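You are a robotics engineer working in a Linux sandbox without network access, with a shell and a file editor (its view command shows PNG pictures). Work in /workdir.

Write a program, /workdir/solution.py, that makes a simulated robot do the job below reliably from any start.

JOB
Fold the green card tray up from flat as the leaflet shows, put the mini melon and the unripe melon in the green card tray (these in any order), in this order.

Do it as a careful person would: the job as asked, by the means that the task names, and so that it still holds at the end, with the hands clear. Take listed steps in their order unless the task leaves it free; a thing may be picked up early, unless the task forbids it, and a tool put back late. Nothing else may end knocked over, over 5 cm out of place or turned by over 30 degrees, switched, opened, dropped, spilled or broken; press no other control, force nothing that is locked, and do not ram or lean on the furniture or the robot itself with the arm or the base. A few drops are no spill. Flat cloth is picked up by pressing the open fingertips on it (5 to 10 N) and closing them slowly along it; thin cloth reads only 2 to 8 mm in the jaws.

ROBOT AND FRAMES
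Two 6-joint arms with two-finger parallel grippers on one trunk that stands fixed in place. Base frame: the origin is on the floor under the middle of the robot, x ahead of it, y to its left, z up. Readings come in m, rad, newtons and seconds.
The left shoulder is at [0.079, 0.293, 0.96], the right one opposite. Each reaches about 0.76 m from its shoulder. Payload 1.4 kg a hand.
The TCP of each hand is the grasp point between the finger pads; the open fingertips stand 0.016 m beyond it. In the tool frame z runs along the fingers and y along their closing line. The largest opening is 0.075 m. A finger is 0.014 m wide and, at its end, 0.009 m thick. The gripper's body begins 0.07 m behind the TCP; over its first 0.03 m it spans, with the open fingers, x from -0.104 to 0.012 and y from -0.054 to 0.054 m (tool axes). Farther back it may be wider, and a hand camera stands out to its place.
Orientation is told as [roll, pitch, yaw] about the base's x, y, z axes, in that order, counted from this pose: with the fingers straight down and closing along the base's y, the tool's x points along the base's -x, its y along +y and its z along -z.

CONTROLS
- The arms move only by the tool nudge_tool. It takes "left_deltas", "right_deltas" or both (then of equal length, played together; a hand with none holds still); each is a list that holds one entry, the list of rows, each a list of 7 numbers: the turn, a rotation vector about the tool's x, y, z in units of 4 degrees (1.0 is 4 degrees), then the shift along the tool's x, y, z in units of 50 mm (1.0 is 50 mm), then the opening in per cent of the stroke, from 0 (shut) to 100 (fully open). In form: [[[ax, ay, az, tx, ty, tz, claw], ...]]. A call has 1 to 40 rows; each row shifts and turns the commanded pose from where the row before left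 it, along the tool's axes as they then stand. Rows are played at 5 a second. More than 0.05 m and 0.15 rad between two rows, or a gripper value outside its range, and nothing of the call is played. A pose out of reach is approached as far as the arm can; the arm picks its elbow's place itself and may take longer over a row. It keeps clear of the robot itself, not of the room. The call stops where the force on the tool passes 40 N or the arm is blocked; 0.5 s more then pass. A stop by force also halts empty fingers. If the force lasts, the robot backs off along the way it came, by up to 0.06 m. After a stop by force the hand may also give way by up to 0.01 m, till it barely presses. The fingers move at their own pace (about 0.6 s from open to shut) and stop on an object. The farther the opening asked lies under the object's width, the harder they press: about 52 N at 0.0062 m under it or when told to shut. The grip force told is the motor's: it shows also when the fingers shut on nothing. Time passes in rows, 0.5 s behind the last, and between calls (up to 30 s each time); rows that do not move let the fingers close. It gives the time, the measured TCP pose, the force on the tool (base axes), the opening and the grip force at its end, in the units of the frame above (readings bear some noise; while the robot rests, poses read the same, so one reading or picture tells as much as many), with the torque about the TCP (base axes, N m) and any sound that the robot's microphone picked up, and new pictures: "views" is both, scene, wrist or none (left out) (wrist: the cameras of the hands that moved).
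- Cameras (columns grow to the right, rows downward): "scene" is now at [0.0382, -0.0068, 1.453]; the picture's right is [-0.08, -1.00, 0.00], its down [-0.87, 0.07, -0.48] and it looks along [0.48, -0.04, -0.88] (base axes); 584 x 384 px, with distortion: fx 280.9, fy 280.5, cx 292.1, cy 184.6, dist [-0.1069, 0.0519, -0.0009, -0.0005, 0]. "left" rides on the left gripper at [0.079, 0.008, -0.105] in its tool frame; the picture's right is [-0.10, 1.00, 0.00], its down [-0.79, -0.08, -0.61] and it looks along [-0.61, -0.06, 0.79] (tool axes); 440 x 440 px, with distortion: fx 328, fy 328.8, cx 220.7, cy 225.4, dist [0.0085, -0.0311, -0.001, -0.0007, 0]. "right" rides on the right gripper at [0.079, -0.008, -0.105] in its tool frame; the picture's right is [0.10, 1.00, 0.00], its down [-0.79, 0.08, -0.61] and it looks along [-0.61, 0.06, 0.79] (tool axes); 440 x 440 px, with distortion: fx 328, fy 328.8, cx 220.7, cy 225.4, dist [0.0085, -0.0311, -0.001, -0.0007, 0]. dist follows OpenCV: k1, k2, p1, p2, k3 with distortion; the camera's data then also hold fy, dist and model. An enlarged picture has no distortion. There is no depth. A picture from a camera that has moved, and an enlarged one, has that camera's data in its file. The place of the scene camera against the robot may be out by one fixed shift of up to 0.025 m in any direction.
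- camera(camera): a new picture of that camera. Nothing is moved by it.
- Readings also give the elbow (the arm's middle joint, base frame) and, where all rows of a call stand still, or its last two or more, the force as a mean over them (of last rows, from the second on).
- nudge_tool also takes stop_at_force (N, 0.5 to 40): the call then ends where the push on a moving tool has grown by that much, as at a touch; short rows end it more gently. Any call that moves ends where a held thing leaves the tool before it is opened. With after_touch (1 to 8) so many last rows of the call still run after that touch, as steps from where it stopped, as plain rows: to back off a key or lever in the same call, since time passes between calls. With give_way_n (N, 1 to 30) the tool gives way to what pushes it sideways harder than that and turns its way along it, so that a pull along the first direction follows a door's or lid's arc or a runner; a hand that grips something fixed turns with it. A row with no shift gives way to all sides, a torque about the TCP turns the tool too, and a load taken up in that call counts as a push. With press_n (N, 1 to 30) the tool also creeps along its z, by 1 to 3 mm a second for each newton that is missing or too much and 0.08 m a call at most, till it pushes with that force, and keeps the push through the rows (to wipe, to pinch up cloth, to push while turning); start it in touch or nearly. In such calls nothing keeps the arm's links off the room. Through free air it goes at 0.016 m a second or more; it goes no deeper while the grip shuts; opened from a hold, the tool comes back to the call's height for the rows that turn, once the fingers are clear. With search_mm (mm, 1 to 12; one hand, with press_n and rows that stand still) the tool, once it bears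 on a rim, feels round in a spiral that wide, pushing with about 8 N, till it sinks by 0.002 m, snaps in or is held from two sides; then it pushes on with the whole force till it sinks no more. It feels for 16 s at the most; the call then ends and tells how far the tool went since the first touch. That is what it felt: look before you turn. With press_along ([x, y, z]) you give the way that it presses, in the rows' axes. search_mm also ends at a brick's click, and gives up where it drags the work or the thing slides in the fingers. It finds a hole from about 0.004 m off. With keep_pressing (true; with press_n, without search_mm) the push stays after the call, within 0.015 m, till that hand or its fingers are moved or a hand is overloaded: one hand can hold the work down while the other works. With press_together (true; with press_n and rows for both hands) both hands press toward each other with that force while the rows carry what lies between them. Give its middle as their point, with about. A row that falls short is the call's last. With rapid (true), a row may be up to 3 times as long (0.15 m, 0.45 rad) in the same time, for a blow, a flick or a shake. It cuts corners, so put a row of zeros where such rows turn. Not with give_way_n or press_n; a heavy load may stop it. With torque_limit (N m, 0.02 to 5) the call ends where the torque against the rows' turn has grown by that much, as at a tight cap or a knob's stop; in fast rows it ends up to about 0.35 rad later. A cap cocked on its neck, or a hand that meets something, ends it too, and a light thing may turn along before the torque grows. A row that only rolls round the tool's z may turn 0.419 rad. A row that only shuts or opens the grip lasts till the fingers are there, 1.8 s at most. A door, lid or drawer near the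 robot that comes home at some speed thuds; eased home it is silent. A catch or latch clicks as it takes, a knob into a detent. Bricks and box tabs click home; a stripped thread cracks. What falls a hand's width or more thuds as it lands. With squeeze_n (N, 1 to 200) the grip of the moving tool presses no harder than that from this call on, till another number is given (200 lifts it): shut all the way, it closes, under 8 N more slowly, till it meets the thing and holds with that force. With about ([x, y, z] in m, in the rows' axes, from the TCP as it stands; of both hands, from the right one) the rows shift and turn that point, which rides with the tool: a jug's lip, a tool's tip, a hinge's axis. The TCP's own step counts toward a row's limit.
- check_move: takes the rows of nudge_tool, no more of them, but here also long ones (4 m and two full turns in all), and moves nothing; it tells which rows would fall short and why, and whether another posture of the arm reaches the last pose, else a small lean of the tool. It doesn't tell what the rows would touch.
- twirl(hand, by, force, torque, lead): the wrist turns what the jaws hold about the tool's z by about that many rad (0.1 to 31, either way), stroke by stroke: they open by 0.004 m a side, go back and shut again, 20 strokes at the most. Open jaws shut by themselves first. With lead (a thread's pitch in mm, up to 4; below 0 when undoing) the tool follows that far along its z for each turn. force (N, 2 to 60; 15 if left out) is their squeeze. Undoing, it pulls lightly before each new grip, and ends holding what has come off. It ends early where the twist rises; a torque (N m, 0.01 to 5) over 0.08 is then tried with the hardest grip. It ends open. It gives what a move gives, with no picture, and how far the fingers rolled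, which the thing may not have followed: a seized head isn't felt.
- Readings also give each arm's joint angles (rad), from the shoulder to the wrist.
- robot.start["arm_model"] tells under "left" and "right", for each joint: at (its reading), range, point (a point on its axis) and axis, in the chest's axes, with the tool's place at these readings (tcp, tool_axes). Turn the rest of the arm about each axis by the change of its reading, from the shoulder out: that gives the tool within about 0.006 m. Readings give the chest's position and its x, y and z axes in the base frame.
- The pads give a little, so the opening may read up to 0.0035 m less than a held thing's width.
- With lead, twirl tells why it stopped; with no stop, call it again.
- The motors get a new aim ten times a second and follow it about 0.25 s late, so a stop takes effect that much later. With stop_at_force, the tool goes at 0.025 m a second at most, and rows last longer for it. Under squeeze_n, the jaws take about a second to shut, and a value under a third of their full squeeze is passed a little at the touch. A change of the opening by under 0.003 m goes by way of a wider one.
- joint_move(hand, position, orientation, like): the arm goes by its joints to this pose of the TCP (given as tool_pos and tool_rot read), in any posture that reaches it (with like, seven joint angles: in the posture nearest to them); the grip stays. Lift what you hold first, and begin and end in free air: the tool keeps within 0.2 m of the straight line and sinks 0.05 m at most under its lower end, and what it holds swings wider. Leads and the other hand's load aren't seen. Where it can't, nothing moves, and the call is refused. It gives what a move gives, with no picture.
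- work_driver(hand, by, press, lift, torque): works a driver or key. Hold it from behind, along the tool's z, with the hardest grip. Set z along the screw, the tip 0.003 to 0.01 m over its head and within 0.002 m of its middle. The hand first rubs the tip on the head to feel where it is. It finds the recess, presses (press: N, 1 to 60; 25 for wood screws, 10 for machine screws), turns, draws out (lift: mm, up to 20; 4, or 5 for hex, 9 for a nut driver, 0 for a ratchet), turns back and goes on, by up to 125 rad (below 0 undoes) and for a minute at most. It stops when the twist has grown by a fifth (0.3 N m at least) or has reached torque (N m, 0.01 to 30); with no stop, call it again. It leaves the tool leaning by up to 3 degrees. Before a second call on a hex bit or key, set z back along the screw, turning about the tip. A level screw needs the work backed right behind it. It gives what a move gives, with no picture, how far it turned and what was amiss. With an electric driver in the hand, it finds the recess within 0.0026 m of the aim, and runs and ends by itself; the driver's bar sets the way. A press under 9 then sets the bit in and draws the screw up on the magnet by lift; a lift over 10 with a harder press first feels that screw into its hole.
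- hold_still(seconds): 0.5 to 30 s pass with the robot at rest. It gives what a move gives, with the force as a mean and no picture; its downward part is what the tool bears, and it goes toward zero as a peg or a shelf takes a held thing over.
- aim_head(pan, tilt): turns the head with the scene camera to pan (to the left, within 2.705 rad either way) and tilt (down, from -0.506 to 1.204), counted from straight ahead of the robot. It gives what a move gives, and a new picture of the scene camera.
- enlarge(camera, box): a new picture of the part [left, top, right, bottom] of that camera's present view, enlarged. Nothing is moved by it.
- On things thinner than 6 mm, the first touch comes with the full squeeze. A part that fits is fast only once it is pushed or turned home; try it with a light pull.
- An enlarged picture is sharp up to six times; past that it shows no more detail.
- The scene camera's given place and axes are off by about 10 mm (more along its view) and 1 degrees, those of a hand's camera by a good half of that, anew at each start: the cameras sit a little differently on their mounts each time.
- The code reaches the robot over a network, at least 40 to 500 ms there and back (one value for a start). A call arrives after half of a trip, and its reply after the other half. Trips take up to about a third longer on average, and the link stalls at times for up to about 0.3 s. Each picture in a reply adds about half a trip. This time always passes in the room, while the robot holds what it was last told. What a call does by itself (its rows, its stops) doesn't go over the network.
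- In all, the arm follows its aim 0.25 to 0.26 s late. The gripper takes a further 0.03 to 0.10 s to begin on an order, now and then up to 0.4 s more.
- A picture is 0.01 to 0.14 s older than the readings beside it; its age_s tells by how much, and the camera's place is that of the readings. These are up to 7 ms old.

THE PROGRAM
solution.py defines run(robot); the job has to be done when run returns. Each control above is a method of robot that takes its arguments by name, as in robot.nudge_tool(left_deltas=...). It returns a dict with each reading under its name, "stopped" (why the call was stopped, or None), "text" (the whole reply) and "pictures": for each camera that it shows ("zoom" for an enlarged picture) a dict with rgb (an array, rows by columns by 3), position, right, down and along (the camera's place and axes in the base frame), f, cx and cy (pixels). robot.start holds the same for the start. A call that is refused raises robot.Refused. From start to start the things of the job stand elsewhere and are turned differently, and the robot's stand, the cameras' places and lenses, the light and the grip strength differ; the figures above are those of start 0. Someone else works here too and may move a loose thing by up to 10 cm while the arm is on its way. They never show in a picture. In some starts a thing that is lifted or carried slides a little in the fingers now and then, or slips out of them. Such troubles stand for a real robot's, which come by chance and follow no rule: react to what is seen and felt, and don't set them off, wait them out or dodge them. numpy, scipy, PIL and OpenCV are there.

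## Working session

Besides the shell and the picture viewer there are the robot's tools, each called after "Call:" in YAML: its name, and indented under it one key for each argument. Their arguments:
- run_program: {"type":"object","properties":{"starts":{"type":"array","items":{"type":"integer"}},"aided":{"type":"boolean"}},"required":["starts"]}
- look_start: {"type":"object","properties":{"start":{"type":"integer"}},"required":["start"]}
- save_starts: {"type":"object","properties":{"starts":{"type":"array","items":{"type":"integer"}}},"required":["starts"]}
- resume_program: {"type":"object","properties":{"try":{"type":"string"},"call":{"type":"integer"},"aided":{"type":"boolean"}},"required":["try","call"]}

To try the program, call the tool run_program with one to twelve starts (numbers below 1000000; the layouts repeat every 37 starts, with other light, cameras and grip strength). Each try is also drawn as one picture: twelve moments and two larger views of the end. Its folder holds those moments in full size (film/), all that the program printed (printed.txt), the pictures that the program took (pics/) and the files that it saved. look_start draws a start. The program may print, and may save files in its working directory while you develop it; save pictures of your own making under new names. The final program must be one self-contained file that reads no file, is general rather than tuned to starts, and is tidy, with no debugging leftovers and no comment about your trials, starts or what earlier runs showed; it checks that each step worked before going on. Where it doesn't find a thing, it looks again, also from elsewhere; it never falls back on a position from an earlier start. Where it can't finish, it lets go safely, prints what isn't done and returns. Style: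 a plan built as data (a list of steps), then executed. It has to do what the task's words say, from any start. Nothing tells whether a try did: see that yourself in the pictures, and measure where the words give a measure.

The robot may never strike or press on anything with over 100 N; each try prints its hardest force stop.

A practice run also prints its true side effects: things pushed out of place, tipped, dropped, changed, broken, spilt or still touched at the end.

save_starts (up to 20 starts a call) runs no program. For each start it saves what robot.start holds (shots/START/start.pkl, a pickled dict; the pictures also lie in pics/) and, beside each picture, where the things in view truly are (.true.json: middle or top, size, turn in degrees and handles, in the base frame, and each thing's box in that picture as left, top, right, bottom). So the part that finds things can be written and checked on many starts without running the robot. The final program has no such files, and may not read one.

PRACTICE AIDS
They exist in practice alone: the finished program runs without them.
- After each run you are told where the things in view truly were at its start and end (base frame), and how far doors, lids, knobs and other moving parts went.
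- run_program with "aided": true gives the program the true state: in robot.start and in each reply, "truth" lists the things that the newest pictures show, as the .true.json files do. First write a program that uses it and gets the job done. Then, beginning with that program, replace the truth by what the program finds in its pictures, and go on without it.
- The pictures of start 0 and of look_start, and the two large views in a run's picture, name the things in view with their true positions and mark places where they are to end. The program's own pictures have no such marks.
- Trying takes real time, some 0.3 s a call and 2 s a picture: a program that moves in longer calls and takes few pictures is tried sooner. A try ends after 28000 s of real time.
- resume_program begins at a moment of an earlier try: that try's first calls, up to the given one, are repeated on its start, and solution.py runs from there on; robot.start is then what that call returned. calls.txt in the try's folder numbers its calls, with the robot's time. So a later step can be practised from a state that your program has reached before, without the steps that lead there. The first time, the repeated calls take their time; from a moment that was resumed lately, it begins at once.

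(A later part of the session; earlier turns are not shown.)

```bash
cd /workdir; cat src/c_rig.py src/d_plan.py
```

```text
# ------------------------------------------------------------------ the robot

ROW_SHIFT, ROW_TURN, ROWS_A_CALL = 0.045, 0.135, 40


def numbers(values):
    return [float(value) for value in values]


class Rig:
    """The robot, its newest readings, and the pose that each hand was last told."""

    def __init__(self, robot):
        self.robot, self.reply, self.clicks = robot, robot.start, 0
        self.told = {arm: self.pose(arm) for arm in ARMS}
        self.unsure = set(ARMS)

    def pose(self, arm):
        R = Rotation.from_euler("xyz", self.reply[arm + "_tool_rot"]).as_matrix() @ TOOL_DOWN
        return Pose(np.array(self.reply[arm + "_tool_pos"]), R, self.reply[arm + "_gripper_width"])

    def joints(self, arm):
        return np.delete(self.reply[arm + "_joint angles"], 2)

    def load(self, arm):
        """The upward force on a hand."""
        return self.reply[arm + "_wrist_force"][2]

    def balls(self, arm):
        return arm_balls(arm, self.joints(arm), self.pose(arm).opening)

    def all_balls(self):
        return np.vstack([self.balls(arm) for arm in ARMS])

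    def call(self, control, **arguments):
        try:
            self.reply = {**self.reply, "stopped": None, "heard": "", **getattr(self.robot, control)(**arguments)}
        except self.robot.Refused as refusal:
            raise StepFailed(f"{control} was refused: {refusal}") from None
        self.clicks += str(self.reply["heard"]).count("click")
        return self.reply

    def play(self, arm, goals, step=ROW_SHIFT, **options):
        """Takes a hand through the poses in straight lines, and tells whether it was stopped."""
        poses = [self.told[arm]]
        for goal in goals:
            start = poses[-1]
            shift, spin = goal.p - start.p, turn_vector(start.R.T @ goal.R)
            count = int(np.ceil(max(np.linalg.norm(shift) / step, np.linalg.norm(spin) / ROW_TURN, 1)))
            poses += [Pose(start.p + t * shift, start.R @ turn(t * spin), start.opening + t * (goal.opening - start.opening))
                      for t in np.arange(1, count + 1) / count]
        rows = [numbers([*turn_vector(a.R.T @ b.R) / np.radians(4), *a.R.T @ (b.p - a.p) / 0.05,
                         np.clip(100 * b.opening / FULL_OPENING, 0, 100)]) for a, b in zip(poses, poses[1:])]
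        for first in range(0, len(rows), ROWS_A_CALL):
            if self.call("nudge_tool", **{arm + "_deltas": [rows[first:first + ROWS_A_CALL]]}, **options)["stopped"]:
                self.told[arm] = self.pose(arm).opened(poses[min(first + ROWS_A_CALL, len(rows))].opening)
                self.unsure.update(ARMS)
                return True
        self.told[arm] = poses[-1]
        return False

    def move(self, arm, goals, step=ROW_SHIFT, **options):
        """The same, for a way on which nothing should stop the hand."""
        if self.play(arm, goals, step, **options):
            raise StepFailed(f"the {arm} hand was stopped: {self.reply['stopped']}")

    def astray(self, arm):
        """Whether a hand in free air is off its aim, as after rows that the robot left out."""
        pose, told = self.pose(arm), self.told[arm]
        return length(pose.p - told.p) > 0.008 or length(turn_vector(pose.R.T @ told.R)) > 0.05

    def resettle(self, arm):
        """After a stop or a press the robot's own aim for the hand is not known; this sets it anew, in free air."""
        if arm in self.unsure or self.astray(arm):
            self.told[arm] = pose = self.pose(arm).opened(self.told[arm].opening)
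            with suppress(StepFailed):
                self.call("joint_move", hand=arm, position=numbers(pose.p), like=self.reply[arm + "_joint angles"],
                          orientation=numbers(Rotation.from_matrix(pose.R @ TOOL_DOWN).as_euler("xyz")))
                self.unsure.discard(arm)

    def touch_down(self, arm, pose, above):
        """Lowers a hand toward a pose and on, till it bears on something; gives the height of the touch, if any."""
        self.move(arm, [pose.shifted(UP * above)], step=0.01)
        free = min(self.load(arm), 2.5)
        for depth in np.arange(0.008 - above, 0.016, 0.005):
            self.move(arm, [pose.shifted(-UP * depth)], step=0.005)
            if self.load(arm) > free + 4:
                return self.pose(arm).p[2] + 0.25 * (self.pose(arm).p[2] - self.told[arm].p[2] - 0.0015)
        return None

    def bear_down(self, arm, force):
        """A hand that touches presses straight down, by stages so as not to overshoot, and keeps on till it is moved."""
        for stage in (*np.arange(max(self.load(arm), 0) + 9, force - 3, 8), force):
            self.play(arm, [self.told[arm]] * 5, press_n=float(stage), keep_pressing=True, press_along=numbers(-self.told[arm].R[2]))
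            self.told[arm] = self.pose(arm).opened(self.told[arm].opening)
        self.unsure.add(arm)

    def wait(self, seconds):
        self.call("hold_still", seconds=seconds)


# ------------------------------------------------------------------ strokes, and postures for them

DEPTH = 0.015  # how far a fingertip reaches past the edge of the card that it pushes
ARM_GAP = 0.04  # by the balls; any nearer and the robot holds its arms apart
SHOULDER_PLATE = np.array([[-0.2, -0.47, 0.79], [0.162, 0.47, 0.875]])
MELON_LONG, MELON_WIDE = 0.0395, 0.027  # half axes
REST_LONG, REST_WIDE, REST_TOP = 0.086, 0.05, 0.004  # half sides, and thickness
EAR_AIM, ROLLED, ROLLED_BEFORE = 158, 152, 88  # degrees
SPARE_WAYPOINTS, ROLL_FORCE = 4, 4
NO_SHIFT = [(np.zeros(3), 0)]
LEADING_ROLLS = [(90, 0), (120, 0.1), (150, 0.1), (180, 0), (210, 0.1), (240, 0.1), (270, 0)]


@dataclass
class Waypoint:
    """Where the shut fingertips meet the card, the way they lead, and their push on it."""
    point: np.ndarray
    lead: np.ndarray = field(default_factory=lambda: np.zeros(3))
    force: np.ndarray = field(default_factory=lambda: np.zeros(3))

    def pose(self, R):
        return touching(self.point, R, self.lead, 2 * FINGER_THICKNESS)


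@dataclass
class Pinch(Waypoint):
    """The same for one finger, while the other stands so far outward, to back a wall from outside."""
    span: float = 0.0

    def pose(self, R):
        finger, outward = touching(self.point, R, self.lead, FINGER_THICKNESS), -self.lead
        across = R[..., 1] * each(np.sign(R[..., 1] @ outward))
        pad = finger.tip + across * FINGER_THICKNESS / 2
        corner = FINGER_WIDTH / 2 * np.abs(R[..., 0] @ outward) + DEPTH * np.maximum(R[..., 2] @ outward, 0)
        opening = np.clip((self.span + corner - (pad - self.point) @ outward) / (across @ outward), 0, FULL_OPENING)
        return Pose(finger.p + across * each(FINGER_THICKNESS + opening) / 2, R, opening)


@dataclass
class Grip(Waypoint):
    """The jaws round a point that lies at offset in the tool's axes; what they hold has turned by spin since the stroke began."""
    opening: float = 0.0
    offset: tuple = (0.0, 0.0, 0.0)
    spin: float = 0.0

    def pose(self, R):
        R = turn(UP * self.spin) @ R
        return Pose(self.point - R @ self.offset, R, np.full(R.shape[:-2], self.opening))


@dataclass
class Grasp(Grip):
    """The same round a melon with this long axis. A lower finger passes close by it, to keep off the ground."""
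    axis: np.ndarray = None

    def pose(self, R):
        width = 2 * np.sqrt(MELON_WIDE ** 2 + (MELON_LONG ** 2 - MELON_WIDE ** 2) * (R[..., 1] @ self.axis) ** 2)
        bias = np.maximum((self.opening - width) / 2 - 0.005, 0) * np.clip(R[..., 2, 1] / 0.6, -1, 1)
        return Pose(super().pose(R).p + R[..., 1] * each(bias), R, np.maximum(self.opening, width))


@dataclass
class Stroke:
    """One push on a panel, and the ways to set the hand for it, each a list of (choice, cost).

    Shifts move the whole path; leans tilt the top of the hand outward and sideways; rolls turn its camera
    side from outward, in degrees. The hand keeps clear of the trays, but for the panels that it touches.
    The toll is a further cost, of the tool's axes; the slack is the reach that the arm should have to spare.
    """
    path: list
    outward: np.ndarray
    shifts: list
    back_leans: list
    side_leans: list
    rolls: list
    trays: list
    touches: tuple = ()
    margin: float = 0.002
    toll: Callable = lambda R: 0
    slack: float = 0.015

    def options(self):
        choices = list(product(self.shifts, self.back_leans, self.side_leans, self.rolls))
        shift, back, side, roll = (np.array([choice[k][0] for choice in choices]) for k in range(4))
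        along, roll = np.cross(UP, self.outward), each(np.radians(roll))
        R = axes(-UP - each(back) * self.outward - each(side) * along, self.outward * np.cos(roll) + along * np.sin(roll))
        return R, shift, np.array([sum(cost for _, cost in choice) for choice in choices], float) + self.toll(R)


@dataclass
class Posture:
    """An arm's way to do a stroke: the tool's axes, and the shift of the path."""
    arm: str
    R: np.ndarray
    shift: np.ndarray
    path: list

    def shifted(self, by):
        return replace(self, shift=self.shift + by)

    def pose(self, index):
        return self.path[index].pose(self.R).shifted(self.shift)

    def ends(self):
        return [self.pose(0), self.pose(-1)]

    def aims(self):
        return [pushing(self.arm, self.pose(index), way.force) for index, way in enumerate(self.path)]


def both_ways(*choices):
    return sorted({(s * value, cost) for value, cost in choices for s in SIDES})


def along_hinge(outward, *choices):
    return [(np.cross(UP, outward) * place, cost) for place, cost in both_ways(*choices)]


def hold_down(tray, spots, toward, trays):
    """The holding hand presses on the floor, best pointing a little toward the other hand's push."""
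    return Stroke([Waypoint(tray.at(0, 0, CARD))], -toward, [(tray.way(u, v), cost) for u, v, cost in spots],
                  [(0.22, 0), (0.1, 0.5), (-0.05, 1.2)], both_ways((0, 0), (0.15, 0.3)),
                  [(roll, 0) for roll in range(0, 360, 30)], trays, margin=0.016)


def wall_hold(tray, side, trays):
    spots = [(u, -v * side, 8 * v) for u in (-0.085, -0.045, 0.0, 0.045, 0.085) for v in (0.0, 0.013, 0.026)]
    return hold_down(tray, spots, tray.way(0, side), trays)


def end_hold(tray, end, trays):
    """The hand may lean far out of the other's way, and come nearer to the other end once that is closed."""
    hold = hold_down(tray, [(-end * u, 0, 60 * u * u) for u in (0, 0.04, 0.08)], tray.way(end, 0), trays)
    return replace(hold, back_leans=[*hold.back_leans, (0.33, 1.6)], margin=0.011 if tray.closed(-end) else hold.margin)


def floor_drag(tray, goal):
    """The fingertips on the floor draw the flat tray along. The soft wrist trails, so they are sent a little farther."""
    start, end = tray.at(0, 0, CARD), goal.at(0, 0, CARD)
    path = [Waypoint(point) for point in (*np.linspace(start, end, 4), end + 0.024 * unit(end - start))]
    return Stroke(path, unit(end - start), [(tray.way(u, 0), abs(u) * 4) for u in (-0.08, -0.04, 0, 0.04, 0.08)],
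                  [(0, 0.1), (0.14, 0), (0.27, 0.4), (-0.12, 0.7)], both_ways((0, 0), (0.14, 0.2), (0.27, 0.6)),
                  [(roll, 0) for roll in range(0, 360, 45)], [])


def wall_carry(tray, goal, side):
    """The jaws on a standing wall slide and turn the tray; they lean inward, which leaves the crease as it is."""
    path = [Grip(tray.toward(goal, t).at(0, side * HALF_WIDTH, WALL - 0.006), spin=t * (goal.yaw - tray.yaw), opening=0.04)
            for t in np.linspace(0, 1, 9)]
    return Stroke(path, tray.way(0, side), NO_SHIFT, [(-0.08, 0), (-0.16, 0.4)], both_ways((0, 0), (0.2, 0.1), (0.4, 0.4)),
                  [(90, 0), (270, 0)], [])


def edge_lift(tray, crease, inland):
    """The first lift of a flat panel. The fingertips press level on its cut edge, about as hard as would buckle it,
    so that little friction is needed to carry the edge up. They need either table under them or none near."""
    kind, side = crease
    if kind == "wall":
        outward, hinge, reach, presses, top = tray.way(0, side), tray.at(0, side * HALF_WIDTH), WALL, [12, 12.5, 12, 9], 50
        shifts, touches, care = along_hinge(outward, (0, 0), (0.025, 0), (0.05, 0), (0.08, 0)), (crease,), 1
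    else:
        outward, hinge, reach, presses, top = tray.way(side, 0), tray.at(side * HALF_LENGTH, 0), OUTER + STRIP + INNER, [9, 5, 4, 4], 47
        shifts, touches, care = along_hinge(outward, (0, 0)), (("inner", side), ("outer", side)), 0.2
    shifts = [(shift, care * np.interp(inland(hinge + reach * outward + shift), [-0.04, -0.02, 0.01, 0.02, 0.035], [1.3, 3, 3, 0.8, 0]))
              for shift, _ in shifts]
    path = [Waypoint(hinge + reach * outward * np.cos(a) + UP * (reach * np.sin(a) - np.interp(a, [0.3, 1.0], [0, 0.008])), -outward,
                     UP * np.interp(a, [0, 0.15], [0, 1.5]) - outward * np.interp(a, [0, 0.35, 0.6, 1.0], presses))
            for a in np.radians(np.linspace(0, top, 13))]
    return Stroke(path, outward, shifts, [(-0.1, 0), (-0.2, 0.8)], both_ways((0, 0), (0.13, 0.2), (0.26, 0.6)),
                  [(90, 0), (270, 0)], [tray], touches)


def wall_fold(tray, side):
    """A long wall is pushed up and on over, nearly onto the floor; the last waypoints are to spare."""
    outward, hinge, first, path = tray.way(0, side), tray.at(0, side * HALF_WIDTH), tray.angles["wall", side], []
    for a in (*np.linspace(first, np.radians(148), 20), *np.radians(148 + 4 * np.arange(1, SPARE_WAYPOINTS + 1))):
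        if a < np.pi / 2:
            out, height = WALL * np.cos(a) + CARD / 2 * np.sin(a), max(0.002, WALL * np.sin(a) - np.interp(a, [1.1, 1.5], [0.018, DEPTH]))
        else:
            out, height = (WALL - DEPTH) * np.cos(a) + CARD / 2 * np.sin(a), (WALL - DEPTH) * np.sin(a) + CARD / 2 * (1 - np.cos(a))
        edgewise, across = np.interp(a, [0.6, 1.2], [7, 0]), np.interp(a - first, [0, 0.3], [0, 1]) * np.interp(a, [1.2, 1.9], [7, 9.5])
        force = UP * (across * np.cos(a) - edgewise * np.sin(a)) - outward * (edgewise * np.cos(a) + across * np.sin(a))
        path.append(Waypoint(hinge + outward * out + UP * height, -outward, force))
    return Stroke(path, outward, along_hinge(outward, (0, 0), (0.035, 0), (0.07, 0), (0.1, 0.2)),
                  [(0.24, 0), (0.1, 0), (-0.05, 0.2), (-0.18, 0.6)], both_ways((0, 0), (0.2, 0.1), (0.4, 0.5)),
                  [(roll, cost + 0.5 * (120 < roll < 240)) for roll, cost in LEADING_ROLLS],
                  [tray, *(tray.folded({("wall", side): np.radians(angle)}) for angle in (90, 120, 150))], (("wall", side), ("ear", -1, side), ("ear", 1, side)),
                  toll=lambda R: 16 * np.maximum(overhang(R, -outward) - 0.03, 0) ** 2)


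def ear_turn(tray, end, side):
    """An ear is taken nearly onto its long wall; one that was there before and sprang back too far is taken farther.
    The push begins low and far out, or the wall would tip and dig the ear into the flap."""
    crease, path = ("ear", end, side), []
< truncated lines 296-318 >
...ll stands against the ears."""
    outward, hinge, path = tray.way(end, 0), tray.at(end * HALF_LENGTH, 0), []
    first = np.array([tray.angles["outer", end], tray.angles["inner", end]])
    last = np.array([np.radians(92), max(first[1], np.radians(35))])
    for t in np.linspace(0, 1, 20):
        outer, inner = first + t * (last - first)
        start, rising, _, _ = tray.folded({("outer", end): outer, ("inner", end): inner}).panels()["inner", end]
        edge = start + INNER * rising
        out, height = (edge - hinge) @ outward, edge[2] - TABLE - 0.017
        if rising @ outward < 0:
            out -= 0.017 * (rising @ outward) / rising[2]
        path.append(Waypoint(hinge + outward * (out + CARD / 2) + UP * max(height, 0.0), -outward,
                             outward * -np.interp(t, [0, 0.15, 0.6], [2, 4.5, 2.5])))
    return Stroke(path, outward, NO_SHIFT, [(0.2, 0), (0.08, 0), (-0.05, 0.2), (-0.18, 0.7)],
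                  both_ways((0, 0), (0.2, 0.1), (0.4, 0.5)), LEADING_ROLLS,
                  [tray, tray.folded({("outer", end): last[0], ("inner", end): last[1]})],
                  (("outer", end), ("strip", end), ("inner", end)), toll=lambda R: 6 * np.maximum(overhang(R, -outward) - 0.03, 0) ** 2)


def roll_path(tray, end):
    """With open jaws: one finger rolls the inner wall over the ears and most of the way down, the other backs the outer wall."""
    outward, hinge, path = tray.way(end, 0), tray.at(end * HALF_LENGTH, 0), []
    first = tray.angles["outer", end], tray.angles["inner", end]
    standing = np.radians(92), max(first[1], np.radians(35))
    for outer, inner in np.vstack([np.linspace(first, standing, 8, endpoint=False), np.linspace(standing, np.radians([90, ROLLED]), 21)]):
        start, rising, _, _ = tray.folded({("outer", end): outer, ("inner", end): inner}).panels()["inner", end]
        slope = outer + inner
        face = outward * np.sin(slope) - UP * np.cos(slope)
        point = start + rising * INNER + face * CARD / 2 - (UP if slope < np.pi / 2 else rising) * 0.016
        if slope > np.pi:
            point = point - outward * FINGER_THICKNESS - rising * np.interp(np.degrees(slope), [200, 242], [FINGER_THICKNESS, -0.003])
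        span = (hinge - point) @ outward + CARD / 2 + np.interp(slope, np.radians([120, 192, 215]), [0.1, 0.04, 0])
        path.append(Pinch(point, -outward, -face * np.interp(slope, [sum(first), 2.0, 3.3, 3.8], [0, 3, 5, 0]), span))
    return path


def straddle_path(tray, end):
    """For a flap that has been rolled before: the jaws come down astride it, the outer finger stands it up,
    and the inner one draws the free edge down by friction."""
    outward, hinge = tray.way(end, 0), tray.at(end * HALF_LENGTH, 0)
    first_outer, first_inner = tray.angles["outer", end], tray.angles["inner", end]

    def extent(outer, inner):
        """How far outward the top of the outer wall and the free edge are, and how high that edge."""
        start, rising, _, _ = tray.folded({("outer", end): outer, ("inner", end): inner}).panels()["inner", end]
        edge = start + rising * INNER - hinge
        return OUTER * np.cos(outer) + CARD / 2, edge @ outward - CARD / 2, edge[2]

    def jaws(outside, inside, height):
        return Grip(hinge + outward * (outside + inside) / 2 + UP * (height + FINGERTIP[2]), opening=outside - inside)

    top, edge, _ = extent(first_outer, first_inner)
    opening, edge_height = min(top - edge + 0.028, FULL_OPENING), extent(np.pi / 2, first_inner)[2]
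    heights = [np.clip(edge_height - 0.013, 0.024, OUTER * np.sin(outer) - 0.009) for outer in (first_outer, np.pi / 2)]
    path = [jaws((top + edge + opening) / 2, (top + edge - opening) / 2, heights[0])]
    for outer, height in np.linspace((first_outer, heights[0]), (np.radians(92), heights[1]), 6)[1:]:
        top, edge, _ = extent(outer, first_inner)
        path.append(jaws(top, max(top - opening, edge - 0.01), height))
    for inner in np.arange(first_inner, np.radians(ROLLED - 8), 0.09):
        top, edge, height = extent(np.pi / 2, inner)
        path += [jaws(top, edge + 0.005, max(height - edge_height + heights[1], 0.012))] * (1 + 2 * (inner == first_inner))
    return path + [jaws(CARD / 2, -0.028, 0.024)] * 2


def flap_roll(tray, end):
    afresh = tray.degrees("inner", end) < ROLLED_BEFORE
    return Stroke((roll_path if afresh else straddle_path)(tray, end), tray.way(end, 0), NO_SHIFT,
                  [(0, 0), (-0.08, 0.6), (0.08, 0.6), (0.16, 1.6)], both_ways((0, 0), (0.17, 0.1), (0.34, 0.5)),
                  [(90, 0), (270, 0)], [tray.folded({("outer", end): np.pi / 2, ("inner", end): np.pi})],
                  (("outer", end), ("strip", end), ("inner", end), ("ear", end, -1), ("ear", end, 1)))


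def outward_from(arm, point):
    return unit((point - ARM_BASE[arm]) * [1, 1, 0])


def melon_grasp(melon, arm, short, back):
    """The jaws close across a melon. As far as the reach requires, the hand leans, stops short, and grips back toward the near end."""
    axis, outward = heading(melon.yaw), outward_from(arm, melon.centre)
    point = melon.centre + UP * 0.002 - axis * np.sign(axis @ outward) * back
    path = [Grasp(point, opening=opening, offset=(0, 0, short + more), axis=axis)
            for more, opening in (*((more, FULL_OPENING) for more in (0.1, 0.055, 0.028, 0)), (0, 0))]
    return Stroke(path, outward, [(np.zeros(3), (short / 0.011) ** 2 + (back / 0.016) ** 2)],
                  [(-np.tan(tilt), tilt ** 2) for tilt in np.radians([0, 12, 22, 30, 36, 41, 45, 48, 51, 54, 57, 60])],
                  both_ways((0, 0), (0.25, 0.1), (0.5, 0.4)), [(roll, 0) for roll in range(0, 360, 12)], [],
                  toll=lambda R: (R[..., 1] @ axis / 0.4) ** 2 + (R[..., 2, 1] / 0.6) ** 2, slack=0.0005)


def melon_roll(melon, arm, way, over):
    """The shut fingers reach so far over a melon, press lightly and roll it this way; they stop before the tips are past its top."""
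    outward = outward_from(arm, melon.centre)
    start = melon.centre + UP * MELON_WIDE + outward * over - way * 0.006
    end = start + way * (2 * over * abs(outward @ way) + 0.028)
    path = [Waypoint(start + UP * 0.018), Waypoint(start), *(Waypoint(point, force=-UP * ROLL_FORCE) for point in (start, start, end, end))]
    return Stroke(path, outward, [(np.zeros(3), 100 * (0.02 - over))], [(-np.tan(tilt), abs(tilt - 1.1)) for tilt in np.radians(np.arange(48, 77, 4))],
                  both_ways((0, 0), (0.5, 0.2)), [(roll, 0) for roll in (70, 90, 110, 250, 270, 290)], [], slack=0.002)


def melon_lay(tray, held, spin, others):
    """A held melon is laid about level and turned by spin, clear of the walls and the others, and best near an end."""
    melon = Melon(tray.at(0, 0, CARD + MELON_WIDE + 0.003), tray.yaw + spin)
    path = [Grip(melon.centre, opening=held.width + 0.014, offset=held.offset + [0, 0, more]) for more in (0.05, 0)]
    spots = []
    for u, v in product(np.linspace(-0.075, 0.075, 9), (-0.02, 0, 0.02)):
        balls = melon.shifted(tray.way(u, v)).balls()
        room = np.min([tray.room_for(balls, ["floor"]), *(other.room_for(balls) for other in others)])
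        spots.append((tray.way(u, v), 100 * max(0.018 - room, 0) + 20 * (room < 0.003) + 25 * max(0.055 - abs(u), 0) * (not others)))
    leans = [(-np.tan(held.pitch + tilt), toll) for tilt, toll in both_ways((0, 0), (0.2, 0.2), (0.4, 0.7), (0.6, 1.5), (0.85, 2.8)) if abs(held.pitch + tilt) < 1.2]
    return Stroke(path, heading(melon.yaw), spots, leans, both_ways((0, 0), (0.2, 0.3)), [(0, 0)], [tray], margin=0.008, slack=0.008)


@dataclass
class Held:
    """A melon in the jaws: where its middle is in the tool's axes, and the pitch of its long axis from the tool's x toward z."""
    name: str
    arm: str
    width: float
    offset: np.ndarray
    pitch: float


@dataclass
class Leaflet:
    """The leaflet, leaning back from the middle of its foot."""
    foot: np.ndarray
    back: np.ndarray

    def room_for(self, balls):
        d = balls[..., :3] - self.foot
        behind, beside, height = d @ self.back, np.abs(d @ np.cross(UP, self.back)) - 0.21, d[..., 2]
        before = np.maximum.reduce([height * 0.588 - behind * 0.809, height - 0.265, behind - 0.2, -behind])
        return np.where(np.minimum(before, beside) > 0, np.hypot(before, beside), np.maximum(before, beside)) - balls[..., 3]


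@dataclass
class Melon:
    """A melon's middle, and the direction of its long axis."""
    centre: np.ndarray
    yaw: float

    def balls(self, count=3):
        along = np.linspace(-1, 1, count)
        radii = MELON_WIDE - 0.0015 * along ** 2
        return np.column_stack([self.centre + each(along * (MELON_LONG - radii[0])) * heading(self.yaw), radii])

    def shifted(self, by):
        return replace(self, centre=self.centre + by)

    def beyond_reach(self):
        """How much too far it is for a sure grip; one that points at the arm may be farther."""
        return min(length((self.centre - ARM_BASE[arm])[:2]) - 0.675 - 0.045 * (outward_from(arm, self.centre) @ heading(self.yaw)) ** 2 for arm in ARMS)

    def room_for(self, balls):
        return np.min([length(balls[..., :3] - own[:3]) - own[3] for own in self.balls()], 0) - balls[..., 3]


class Rest(Place):
    """The loose plate on which the melons lie, each between two low rails."""

    @classmethod
    def under(cls, first, second):
        middle, apart = (first.centre + second.centre) / 2, first.centre - second.centre
        return cls(*middle[:2], np.arctan2(apart[1], apart[0])) if length(apart) < 0.13 else None

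    def room_for(self, balls):
        return (np.abs(self.local(balls[..., :3])) - [REST_LONG, REST_WIDE, REST_TOP]).max(-1) - balls[..., 3]

    def bears(self, melon):
        return (np.abs(self.local(melon.centre)[:2]) < [REST_LONG, REST_WIDE]).all()


@dataclass
class Ground:
    """What a melon lies on, for fingertips that may just graze it."""
    height: float

    def room_for(self, balls):
        return 2 * (balls[..., 2] - balls[..., 3] - self.height)


def room_by_plate(points):
    return length(points - np.clip(points, *SHOULDER_PLATE))


def catches(tray):
    """Whether raised card is so near the robot that it may catch under its shoulder plate."""
    return room_by_plate(tray.corners()).min() < 0.018


def room_in_scene(balls, obstacles):
    """The least gap of an arm to the table, the robot's shoulder plate and the things that stand about."""
    body, hand = balls[..., FINGERS_END:, :], balls[..., :HAND_END + 6, :]
    plate = room_by_plate(hand[..., :3]) - hand[..., 3] - 0.015
    gaps = [body[..., 2] - body[..., 3] - TABLE, plate, *(thing.room_for(balls) for thing in obstacles)]
    return np.min([gap.min(-1) for gap in gaps], 0)


class Postures:
    """All the ways in which an arm can do a stroke, the cheapest first; tight spots add to the cost."""

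    def __init__(self, arm, stroke, obstacles):
        R, shift, cost = stroke.options()
        self.arm, self.path = arm, stroke.path
        self.keys = [self.path[i] for i in np.unique(np.linspace(0, len(self.path) - 1, 5).round().astype(int))]
        poses = [key.pose(R).shifted(shift) for key in self.keys]
        q = np.stack([joints_for(arm, pose) for pose in poses], 1)
        aims = np.stack([pushing_joints(arm, pose, key.force) for pose, key in zip(poses, self.keys)], 1)
        above = np.stack([joints_for(arm, poses[i].shifted(UP * up - self.keys[i].lead * 0.015)) for i, up in ((-1, 0.04), (0, 0.04), (0, 0.085))], 1)
        above[:, 2] = np.where(np.isnan(above[:, 2]).any(1)[:, None], above[:, 1], above[:, 2])
        room = joint_room(np.hstack([q, aims, above[:, :2]])).min(1)
        openings = np.stack([pose.opening for pose in poses + poses[:1] * 2], 1)
        R, shift, cost, q, aims, openings, room = (values[room > 0.03] for values in (R, shift, cost, q, np.hstack([aims, above[:, 1:]]), openings, room))
        balls = arm_balls(arm, q, openings[:, :-2])
        clear = room_in_scene(balls, obstacles).min(1)
        card = np.ones(len(cost))
        for tray in stroke.trays:
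            card = np.minimum(card, tray.room_for(balls[..., :HAND_END, :], ("floor", *stroke.touches)).min((1, 2)))
        cost += 4 * np.maximum(0.25 - room, 0) + 50 * np.maximum(0.03 - clear, 0) + 100 * np.maximum(stroke.margin - card, 0)
        cost += np.interp(spare_reach(q).min(1) / stroke.slack, [0.15, 0.6, 1.3], [3, 0.8, 0])
        order = [i for i in np.argsort(cost) if clear[i] > 0.008 and card[i] > stroke.margin - 0.006]
        self.R, self.shift, self.cost = R[order], shift[order], cost[order]
        self.balls = arm_balls(arm, aims[order], openings[order])

    def __len__(self):
        return len(self.cost)

    def __getitem__(self, i):
        return Posture(self.arm, self.R[i], self.shift[i], self.path)

    def best_beside(self, spots, balls, costs, gap=ARM_GAP):
        """The best of these postures beside any of some arms that hold the tray at spots, as (cost, hold, posture).
        Twisting the tray about the spot costs, and so does crowding: the two balls that come nearest in the best pair
        so far are tried on all pairs, till the best one has no nearer balls."""
        twist = np.max([np.abs(np.cross(key.point + self.shift - spots[:, None], key.force)[..., 2]) for key in self.keys], 0)
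        costs, own = each(costs) + self.cost + 3 * twist ** 2, self.balls.reshape(len(self), -1, 4)
        spare = np.full(costs.shape, 0.014)
        while (spare > 0).any():
            totals = np.where(spare > 0, costs + 30 * (0.014 - spare), np.inf)
            hold, posture = np.unravel_index(totals.argmin(), totals.shape)
            gaps = ball_gaps(balls[hold], own[posture]) - gap
            if gaps.min() > spare[hold, posture] - 1e-4:
                return totals[hold, posture], hold, posture
            theirs, ours = np.unravel_index(gaps.argmin(), gaps.shape)
            spare = np.minimum(spare, ball_gaps(balls[:, theirs], own[:, ours]) - gap)
        return np.inf, None, None


def plan_hold(holding, stroke, obstacles):
    """The cost of the best way for one arm to hold the tray while the other does a stroke, and that hold."""
    best = np.inf, None
    for arm in ARMS:
        if (postures := Postures(arm, stroke, obstacles)) and postures.cost[0] < best[0] and (holds := Postures(OTHER[arm], holding, obstacles)):
            cost, index, _ = postures.best_beside(holds.path[0].point + holds.shift, holds.balls[:, 0], holds.cost)
            if cost < best[0]:
                best = cost, holds[index]
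    return best


def plan_alone(choices, obstacles):
    """The cost of the best of some (arm, stroke) choices, for an arm that works alone, and its posture."""
    options = [postures for arm, stroke in choices if (postures := Postures(arm, stroke, obstacles))]
    return min(((postures.cost[0], postures[0]) for postures in options), key=lambda option: option[0], default=(np.inf, None))
```

```bash
cd /workdir; sed -n 1,330p src/f_steps.py
```

```text
# ------------------------------------------------------------------ doing the steps

DRAG_FORCE, FOLD_FORCES, RIM_FORCE = 10, (16, 24), 18
LIGHT_SQUEEZE, MELON_SQUEEZE, FULL_SQUEEZE = 14, 22, 200
TAB_SQUEEZES = [(FULL_SQUEEZE, 14, 14), (24, 12, 16), (FULL_SQUEEZE, 8, 14), (FULL_SQUEEZE, 16, 12), (34, 10, 16)]  # a pinch, then two slides
GRASP_DEPTHS = [(0, 0), (0.005, 0), (0.01, 0), (0.004, 0.008), (0.008, 0.008), (0.004, 0.015), (0.008, 0.015), (0.008, 0.022)]
CREASE_SECONDS, LOOKOUT, LAY_REACH = 8, 0.15, 0.535
ALL_WAYS = unit(np.array([way for way in product((-1, 0, 1), (-1, 0, 1), (0, 1)) if any(way)]))
PARKED = {arm: np.array([swing, -0.05, 1.45, 1.4, np.pi / 2, 0.0]) for arm, swing in zip(ARMS, (-0.4, 0.05))}


class Moved(StepFailed):
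    """A thing is no longer where the stroke was planned for."""


def parked(arm, swing=None):
    """A pose high up and out of the way. The right arm stays in front of its shoulder: the table may end at a wall there."""
    return chain(arm, PARKED[arm] if swing is None else np.array([swing, *PARKED[arm][1:]]), FULL_OPENING)[0]


class Job:
    """What is known of the table, and the actions of which the steps are made."""

    def __init__(self, robot):
        self.rig = Rig(robot)
        self.eyes = Eyes(self.rig)
        self.tray, self.leaflet, self.rest, self.support, self.melons = None, None, None, None, {}
        self.holder, self.hold_force, self.held = None, 0, None
        self.clicks = Counter()

    def obstacles(self, *but):
        things = self.leaflet, self.rest, *self.melons.values()
        return [thing for thing in things if thing and not any(thing is other for other in but)]

    # ---- looking

    def sweep(self, arm, swings=(0.05, 0.4, 0.75)):
        """A hand's views of the table from high above it, and its poses for them."""
        views, poses = [], []
        for swing in swings:
            self.travel(arm, parked(arm, swing))
            views.append(self.eyes.hand(arm))
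            poses.append(self.rig.pose(arm))
        self.travel(arm, parked(arm))
        return views, poses

    def park(self, arms=ARMS):
        for arm in sorted(arms, key=lambda arm: -self.rig.pose(arm).tip[2]):
            if length(self.rig.pose(arm).p - parked(arm).p) > 0.02 and not self.holds(arm):
                self.travel(arm, parked(arm))

    def survey(self):
        """Finds the tray, the leaflet, the melons and their rest."""
        for arm in ARMS:
            self.rise(arm, 0.12)
        self.park()
        for swings in ((0.05, 0.4, 0.75), (0.2, 0.55, 0.9)):
            arms, hands = zip(*((arm, view) for arm in ARMS for view in self.eyes.learn_mount(arm, *self.sweep(arm, swings))))
            if seen := self.eyes.calibrate(arms, hands):
                break
        else:
            raise StepFailed("the flat tray is not seen")
        views = [self.eyes.scene(), *seen.views[1:]]
        self.tray, self.leaflet = seen.tray, find_leaflet(views)
        if len(self.note_melons(views)) == 2:
            self.rest = Rest.under(*self.melons.values())
        foot = [self.leaflet.foot + np.cross(UP, self.leaflet.back) * 0.2 * side for side in SIDES]
        rests = [melon.centre + heading(angle) * 0.04 for melon in self.melons.values() for angle in np.arange(8) * np.pi / 4]
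        behind = [self.tray.at(end * 0.1, HALF_WIDTH + WALL + 0.04) for end in SIDES]
        self.support = cv2.convexHull(np.float32([*self.tray.corners(), *behind, *foot, *rests])[:, :2].copy())

    def inland(self, point):
        """How far a point lies within the part of the table that is known to be there: all between the things on it."""
        return cv2.pointPolygonTest(self.support, numbers(point[:2]), True)

    def note_melons(self, views):
        """Notes each melon as the surest of these views shows it, and tells which were seen."""
        sights = sorted(((share / (0.005 + view.doubt[3] * length(melon.centre - view.position)), name, melon) for view in views
                         for name, (melon, share) in find_melons(view).items()), key=lambda sight: sight[0])
        seen = {name: melon for _, name, melon in sights}
        self.melons.update(seen)
        return set(seen)

    def find_melon(self, name):
        """Looks for a melon with the arms out of the way: by the scene camera, then by each hand."""
        self.melons.pop(name, None)
        self.park()
        if name not in self.note_melons([self.eyes.scene()]) and not any(name in self.note_melons(self.sweep(arm)[0]) for arm in ARMS):
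            raise StepFailed(f"the {name} is not seen")

    def inspect(self):
        """Looks the tray over with both hands off it."""
        self.let_go()
        self.park()
        self.look(ARMS, self.tray.loose_creases())

    def look(self, arms, creases=(), search=False):
        """Brings the tray up to date; gives how far these hands truly are from where they read."""
        seen = self.eyes.sight(self.tray, arms, creases, search)
        if seen.share < 0.4:
            raise StepFailed("the tray is not seen clearly")
        self.tray = seen.tray
        return [view.error[:3] for view in seen.views[1:]]

    def lookout(self, arm, pose):
        """The pose above this one from which the hand's camera sees the most, as far as the other arm leaves room."""
        way = raised(arm, joints_for(arm, pose), TABLE + LOOKOUT)
        clear = [*(self.room_at(arm, np.array(way), FULL_OPENING)[2:] > 0.012), False]
        return chain(arm, way[min(1 + clear.index(False), len(way) - 1)], FULL_OPENING)[0]

    def line_up(self, posture, stroke_of):
        """Looks at the tray from above a stroke, and fits the posture to where the hand sees it."""
        arm, planned = posture.arm, self.tray
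        lookout = self.lookout(arm, posture.pose(0))
        if self.held:
            self.travel(arm, lookout.opened(0.0), 0.13)
        else:
            self.travel(arm, lookout)
        error, = self.look([arm])
        if self.tray.distance_to(planned) > 0.02 or np.abs(self.tray.numbers() - planned.numbers())[3:].max() > 0.25:
            raise Moved("the tray is not as it was")
        if not self.held:
            self.rig.move(arm, [lookout.opened(float(posture.pose(0).opening))] * 2)
        return replace(posture, shift=posture.shift - error, path=stroke_of(self.tray).path)

    def look_back(self, arm, creases=(), search=False):
        """Looks at the tray from above the place where a hand has just worked."""
        self.travel(arm, self.lookout(arm, self.rig.pose(arm)).opened(self.rig.told[arm].opening))
        self.look([arm], creases, search)

    # ---- getting about

    def room_at(self, arm, q, opening):
        """An arm's least gap, at each of these joint angles, to the other arm and the things that stand about."""
        balls = arm_balls(arm, q, opening)
        return np.minimum(gap_between(balls, self.rig.balls(OTHER[arm])) - 0.022, room_in_scene(balls, self.obstacles()))

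    def room_over_tray(self, arm, q, opening):
        return self.tray.room_for(arm_balls(arm, q, opening)).min(-1) - 0.01 if self.tray else np.ones(q.shape[:-1])

    def way_out(self, arm, q, opening):
        """Joint angles on the way from a tight spot into free air, each step the one that gains the most room."""
        way, best = [q], -np.inf
        while len(way) < 14:
            options = joints_for(arm, chain(arm, way[-1])[0].shifted(0.015 * ALL_WAYS))
            options = np.vstack([options, way[-1] + 0.04 * np.eye(6)[:3], way[-1] - 0.04 * np.eye(6)[:3]])
            options = options[joint_room(options) >= min(joint_room(q), 0.03)]
            merit = sum(-np.exp(-room(arm, options, opening) / 0.01) for room in (self.room_at, self.room_over_tray))
            if not len(options) or merit.max() <= best or best > -0.003:
                break
            way.append(options[merit.argmax()])
            best = merit.max()
        return way

    def travel(self, arm, goal, least_height=0.0):
        """Brings a hand through free air to a pose, by the first of several ways that keeps clear of everything."""
        rig = self.rig
        rig.resettle(arm)
        start, best, most = rig.told[arm], None, -np.inf
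        opening = max(rig.pose(arm).opening, goal.opening)
        ends = rig.joints(arm), joints_for(arm, goal)
        if joint_room(ends[1]) < -0.02:
            raise StepFailed(f"a pose is out of the {arm} arm's reach")
        enough = min(0.015, *self.room_at(arm, np.array(ends), opening) - 0.002)
        for tight, share, height in product((False, True), (0, 0.5, 1), (least_height, 0.16, 0.23, 0.3)):
            if not share and height == least_height:
                exits = [self.way_out(arm, q, opening) if tight else [q] for q in ends]
            out, back = (way[:-1] + raised(arm, way[-1], TABLE + height) for way in exits)
            middle = (out[-1] + back[-1]) / 2
            across = [out[-1], *([middle + share * (PARKED[arm] - middle)] if share else []), back[-1]]
            way = joint_way([*out[:-1], *across, *back[-2::-1]])
            room = min(self.room_at(arm, way, opening).min(), self.room_over_tray(arm, joint_way(across), opening).min())
            if room > most:
                best, most = way, room
            if room >= enough:
                break
        if most < min(enough, 0.002):
            self.note(f"NOWAY {most:.3f} {enough:.3f} {self.room_at(arm, np.array(ends), opening)} {np.round(ends, 2).tolist()} {rig.joints(OTHER[arm]).round(2)}", arm)
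            raise StepFailed(f"the {arm} arm has no clear way")
        openings = np.linspace(start.opening, goal.opening, len(best))
        rig.move(arm, [chain(arm, q, opening)[0] for q, opening in zip(best[1:-1], openings[1:])] + [goal])
        if rig.astray(arm) and length(rig.pose(arm).p - goal.p) < 0.04:
            rig.resettle(arm)
            rig.move(arm, [goal])
        if length(rig.pose(arm).p - goal.p) > 0.015:
            raise StepFailed(f"the {arm} hand did not get where it was sent")

    def descend(self, arm, goal):
        """From a lookout, straight down to a pose."""
        way = raised(arm, joints_for(arm, goal), self.rig.told[arm].tip[2] - 0.03)
        if joint_room(way[0]) < -0.02:
            raise StepFailed(f"a pose is out of the {arm} arm's reach")
        self.rig.move(arm, [chain(arm, q, goal.opening)[0] for q in way[::-1]])
        if length(self.rig.pose(arm).p - goal.p) > 0.012:
            raise StepFailed(f"the {arm} hand did not get down to its place")

    def rise(self, arm, by):
        """Straight up, as far as the other arm leaves room."""
        pose, opening = self.rig.pose(arm), self.rig.told[arm].opening
        way = np.array(raised(arm, self.rig.joints(arm), pose.tip[2] + by))
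        gaps = gap_between(arm_balls(arm, way, opening), self.rig.balls(OTHER[arm]))
        count = [*(gaps[1:] > min(gaps[0], ARM_GAP - 0.01)), False].index(False)
        self.rig.move(arm, [chain(arm, q, opening)[0] for q in way[1:count + 1]], step=0.02)

    def make_way(self, arm, poses, gap=0.1):
        """Takes the other arm off if it is near one of these poses of a hand, or the way up from them."""
        other = OTHER[arm]
        way = np.array([q for pose in poses for q in raised(arm, joints_for(arm, pose), TABLE + LOOKOUT)])
        if gap_between(arm_balls(arm, way, FULL_OPENING), self.rig.balls(other)).min() < gap:
            self.park([other])

    def let_go(self):
        if arm := self.holder:
            self.make_way(arm, [self.rig.pose(arm)], 0.07)
            self.holder = None
            self.rise(arm, 0.09)

    def back_off(self):
        """After trouble: frees both hands, the upper one first, and takes them out of the way, but for one with a melon."""
        rig, self.holder = self.rig, None
        arms = sorted(ARMS, key=lambda arm: -rig.pose(arm).tip[2])
        for arm in arms:
            pose = rig.pose(arm)
            rig.told[arm] = pose.opened(0.0 if self.holds(arm) else min(pose.opening + 0.015 * (pose.opening > 0.001), FULL_OPENING))
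            rig.unsure.add(arm)
            with suppress(StepFailed):
                rig.move(arm, [rig.told[arm]] * 2)
                self.rise(arm, TABLE + 0.12 - pose.tip[2])
        for arm in arms * 2:
            with suppress(StepFailed):
                self.park([arm])

    # ---- a place at which the arms can work

    def effort(self, steps, tray, limit=np.inf):
        """The cost of doing the steps in turn, beginning with this tray, the first counting most; it gives up above the limit."""
        total = 0.0
        for number, step in enumerate(steps):
            stroke = step.stroke(tray)
            rising = tray.folded({crease: max(tray.angles[crease], np.radians(50)) for crease in step.result if crease[0] == "wall"})
            cost = 7 if catches(rising) else min(plan_hold(step.hold(tray, stroke.trays), stroke, self.obstacles())[0], 7)
            total += cost ** 2 / (1 + number)
            if total > limit:
                break
            tray = tray.folded({crease: np.radians(angle) for crease, angle in step.result.items()})
        return total

    def may_stand(self, goal):
        """Whether the middle of the floor lies where there is surely table, and the card keeps clear of all things on its way there."""
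        if any(self.inland(goal.at(end * 0.1, side * 0.03)) < 0 for end, side in product(SIDES, SIDES)) or catches(goal):
            return False
        rim = self.tray.local(MODEL.place(MODEL.frames(self.tray), slice(None, None, 5))[0])
        places = [self.tray.toward(goal, share) for share in np.linspace(0, 1, 6)]
        rims = np.pad([place.at(0, 0) + rim @ turn(UP * place.yaw).T for place in places], ((0, 0), (0, 0), (0, 1)))
        rooms = (thing.room_for(rims).min(1) for thing in self.obstacles())
        return all(room.min() >= min(room[0], 0.022) - 0.003 for room in rooms)

    def handles(self):
        return [side for side in SIDES if self.tray.degrees("wall", side) > 70]

    def places_around(self, spins=(0,)):
        grid = np.arange(-0.18, 0.19, 0.03)
        return [self.tray.shifted((x, y), spin) for x, y, spin in product(grid, grid, spins)]

    def better_place(self, steps):
        """If the arms cannot do the first of these steps well where the tray is, a better place for all of them."""
        tray, goal = self.tray, None
        if (first := self.effort(steps[:1], tray)) < 2.7 ** 2:
            return None
        least = self.effort(steps, tray) - 3
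        handy = PLACE_FOR_ENDS if len(self.handles()) == 2 else PLACE_FOR_WALLS
        places = sorted(self.places_around(np.radians(np.arange(-70, 71, 10) if self.handles() else [0])),
                        key=lambda place: place.distance_to(handy) + 0.5 * place.distance_to(tray))
        better = (place for place in islice(filter(self.may_stand, places), 120) if self.effort(steps[:1], place) < first - 1)
        for place in islice(better, 20):
            toll = 20 * place.distance_to(tray)
            if (effort := self.effort(steps, place, least - toll) + toll) < least:
                least, goal = effort, place
        return goal

    def make_room(self, steps):
        for _ in range(3):
            if not (goal := self.better_place(steps)):
                return
            self.drag(goal)

    def drag(self, goal):
        """Slides the tray to a place, or as far toward it as one arm can."""
        rig, handles = self.rig, self.handles()
        if self.tray.distance_to(goal) < 0.015:
            return
        self.let_go()
        for share in (1, 0.6, 0.3):
            near = self.tray.toward(goal, share)
            makers = [partial(wall_carry, goal=near, side=side) for side in handles] or [partial(floor_drag, goal=near)]
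            (_, posture), maker = min(((plan_alone([(arm, maker(self.tray)) for arm in ARMS], self.obstacles()), maker) for maker in makers),
                                      key=lambda option: option[0][0])
            if posture:
                break
        else:
            raise StepFailed("no arm can slide the tray")
        self.make_way(posture.arm, posture.ends())
        arm, posture = posture.arm, self.line_up(posture, maker)
        poses = [posture.pose(index) for index in range(len(posture.path))]
        if handles:
            self.descend(arm, poses[0])
            rig.move(arm, [poses[0].opened(0.0)] * 3, squeeze_n=LIGHT_SQUEEZE)
            rig.move(arm, [pose.opened(0.0) for pose in poses], step=0.015)
            rig.move(arm, [poses[-1]] * 2, squeeze_n=FULL_SQUEEZE)
        else:
            self.descend(arm, poses[0].shifted(UP * 0.016))
            rig.move(arm, [poses[0].shifted(-UP * 0.002)], step=0.009)
            rig.play(arm, [pose.shifted(-UP * 0.002) for pose in [poses[0]] * 4 + poses], step=0.012,
                     press_n=DRAG_FORCE, press_along=numbers(-posture.R[2]))
            rig.unsure.add(arm)
        self.rise(arm, 0.04)
        self.tray = near
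        self.look_back(arm, search=True)

    # ---- folding

    def beside_holder(self, stroke):
        """The cost of the free arm's best posture for a stroke, and that posture."""
        if not (postures := Postures(OTHER[self.holder], stroke, self.obstacles())):
            return np.inf, None
        cost, _, index = postures.best_beside(self.rig.pose(self.holder).tip[None], self.rig.balls(self.holder)[None], [0], ARM_GAP - 0.007)
        return cost, None if index is None else postures[index]

    def get_set(self, step):
        """Sees that one hand holds the tray down for a step, and lines the other up above its stroke."""
```

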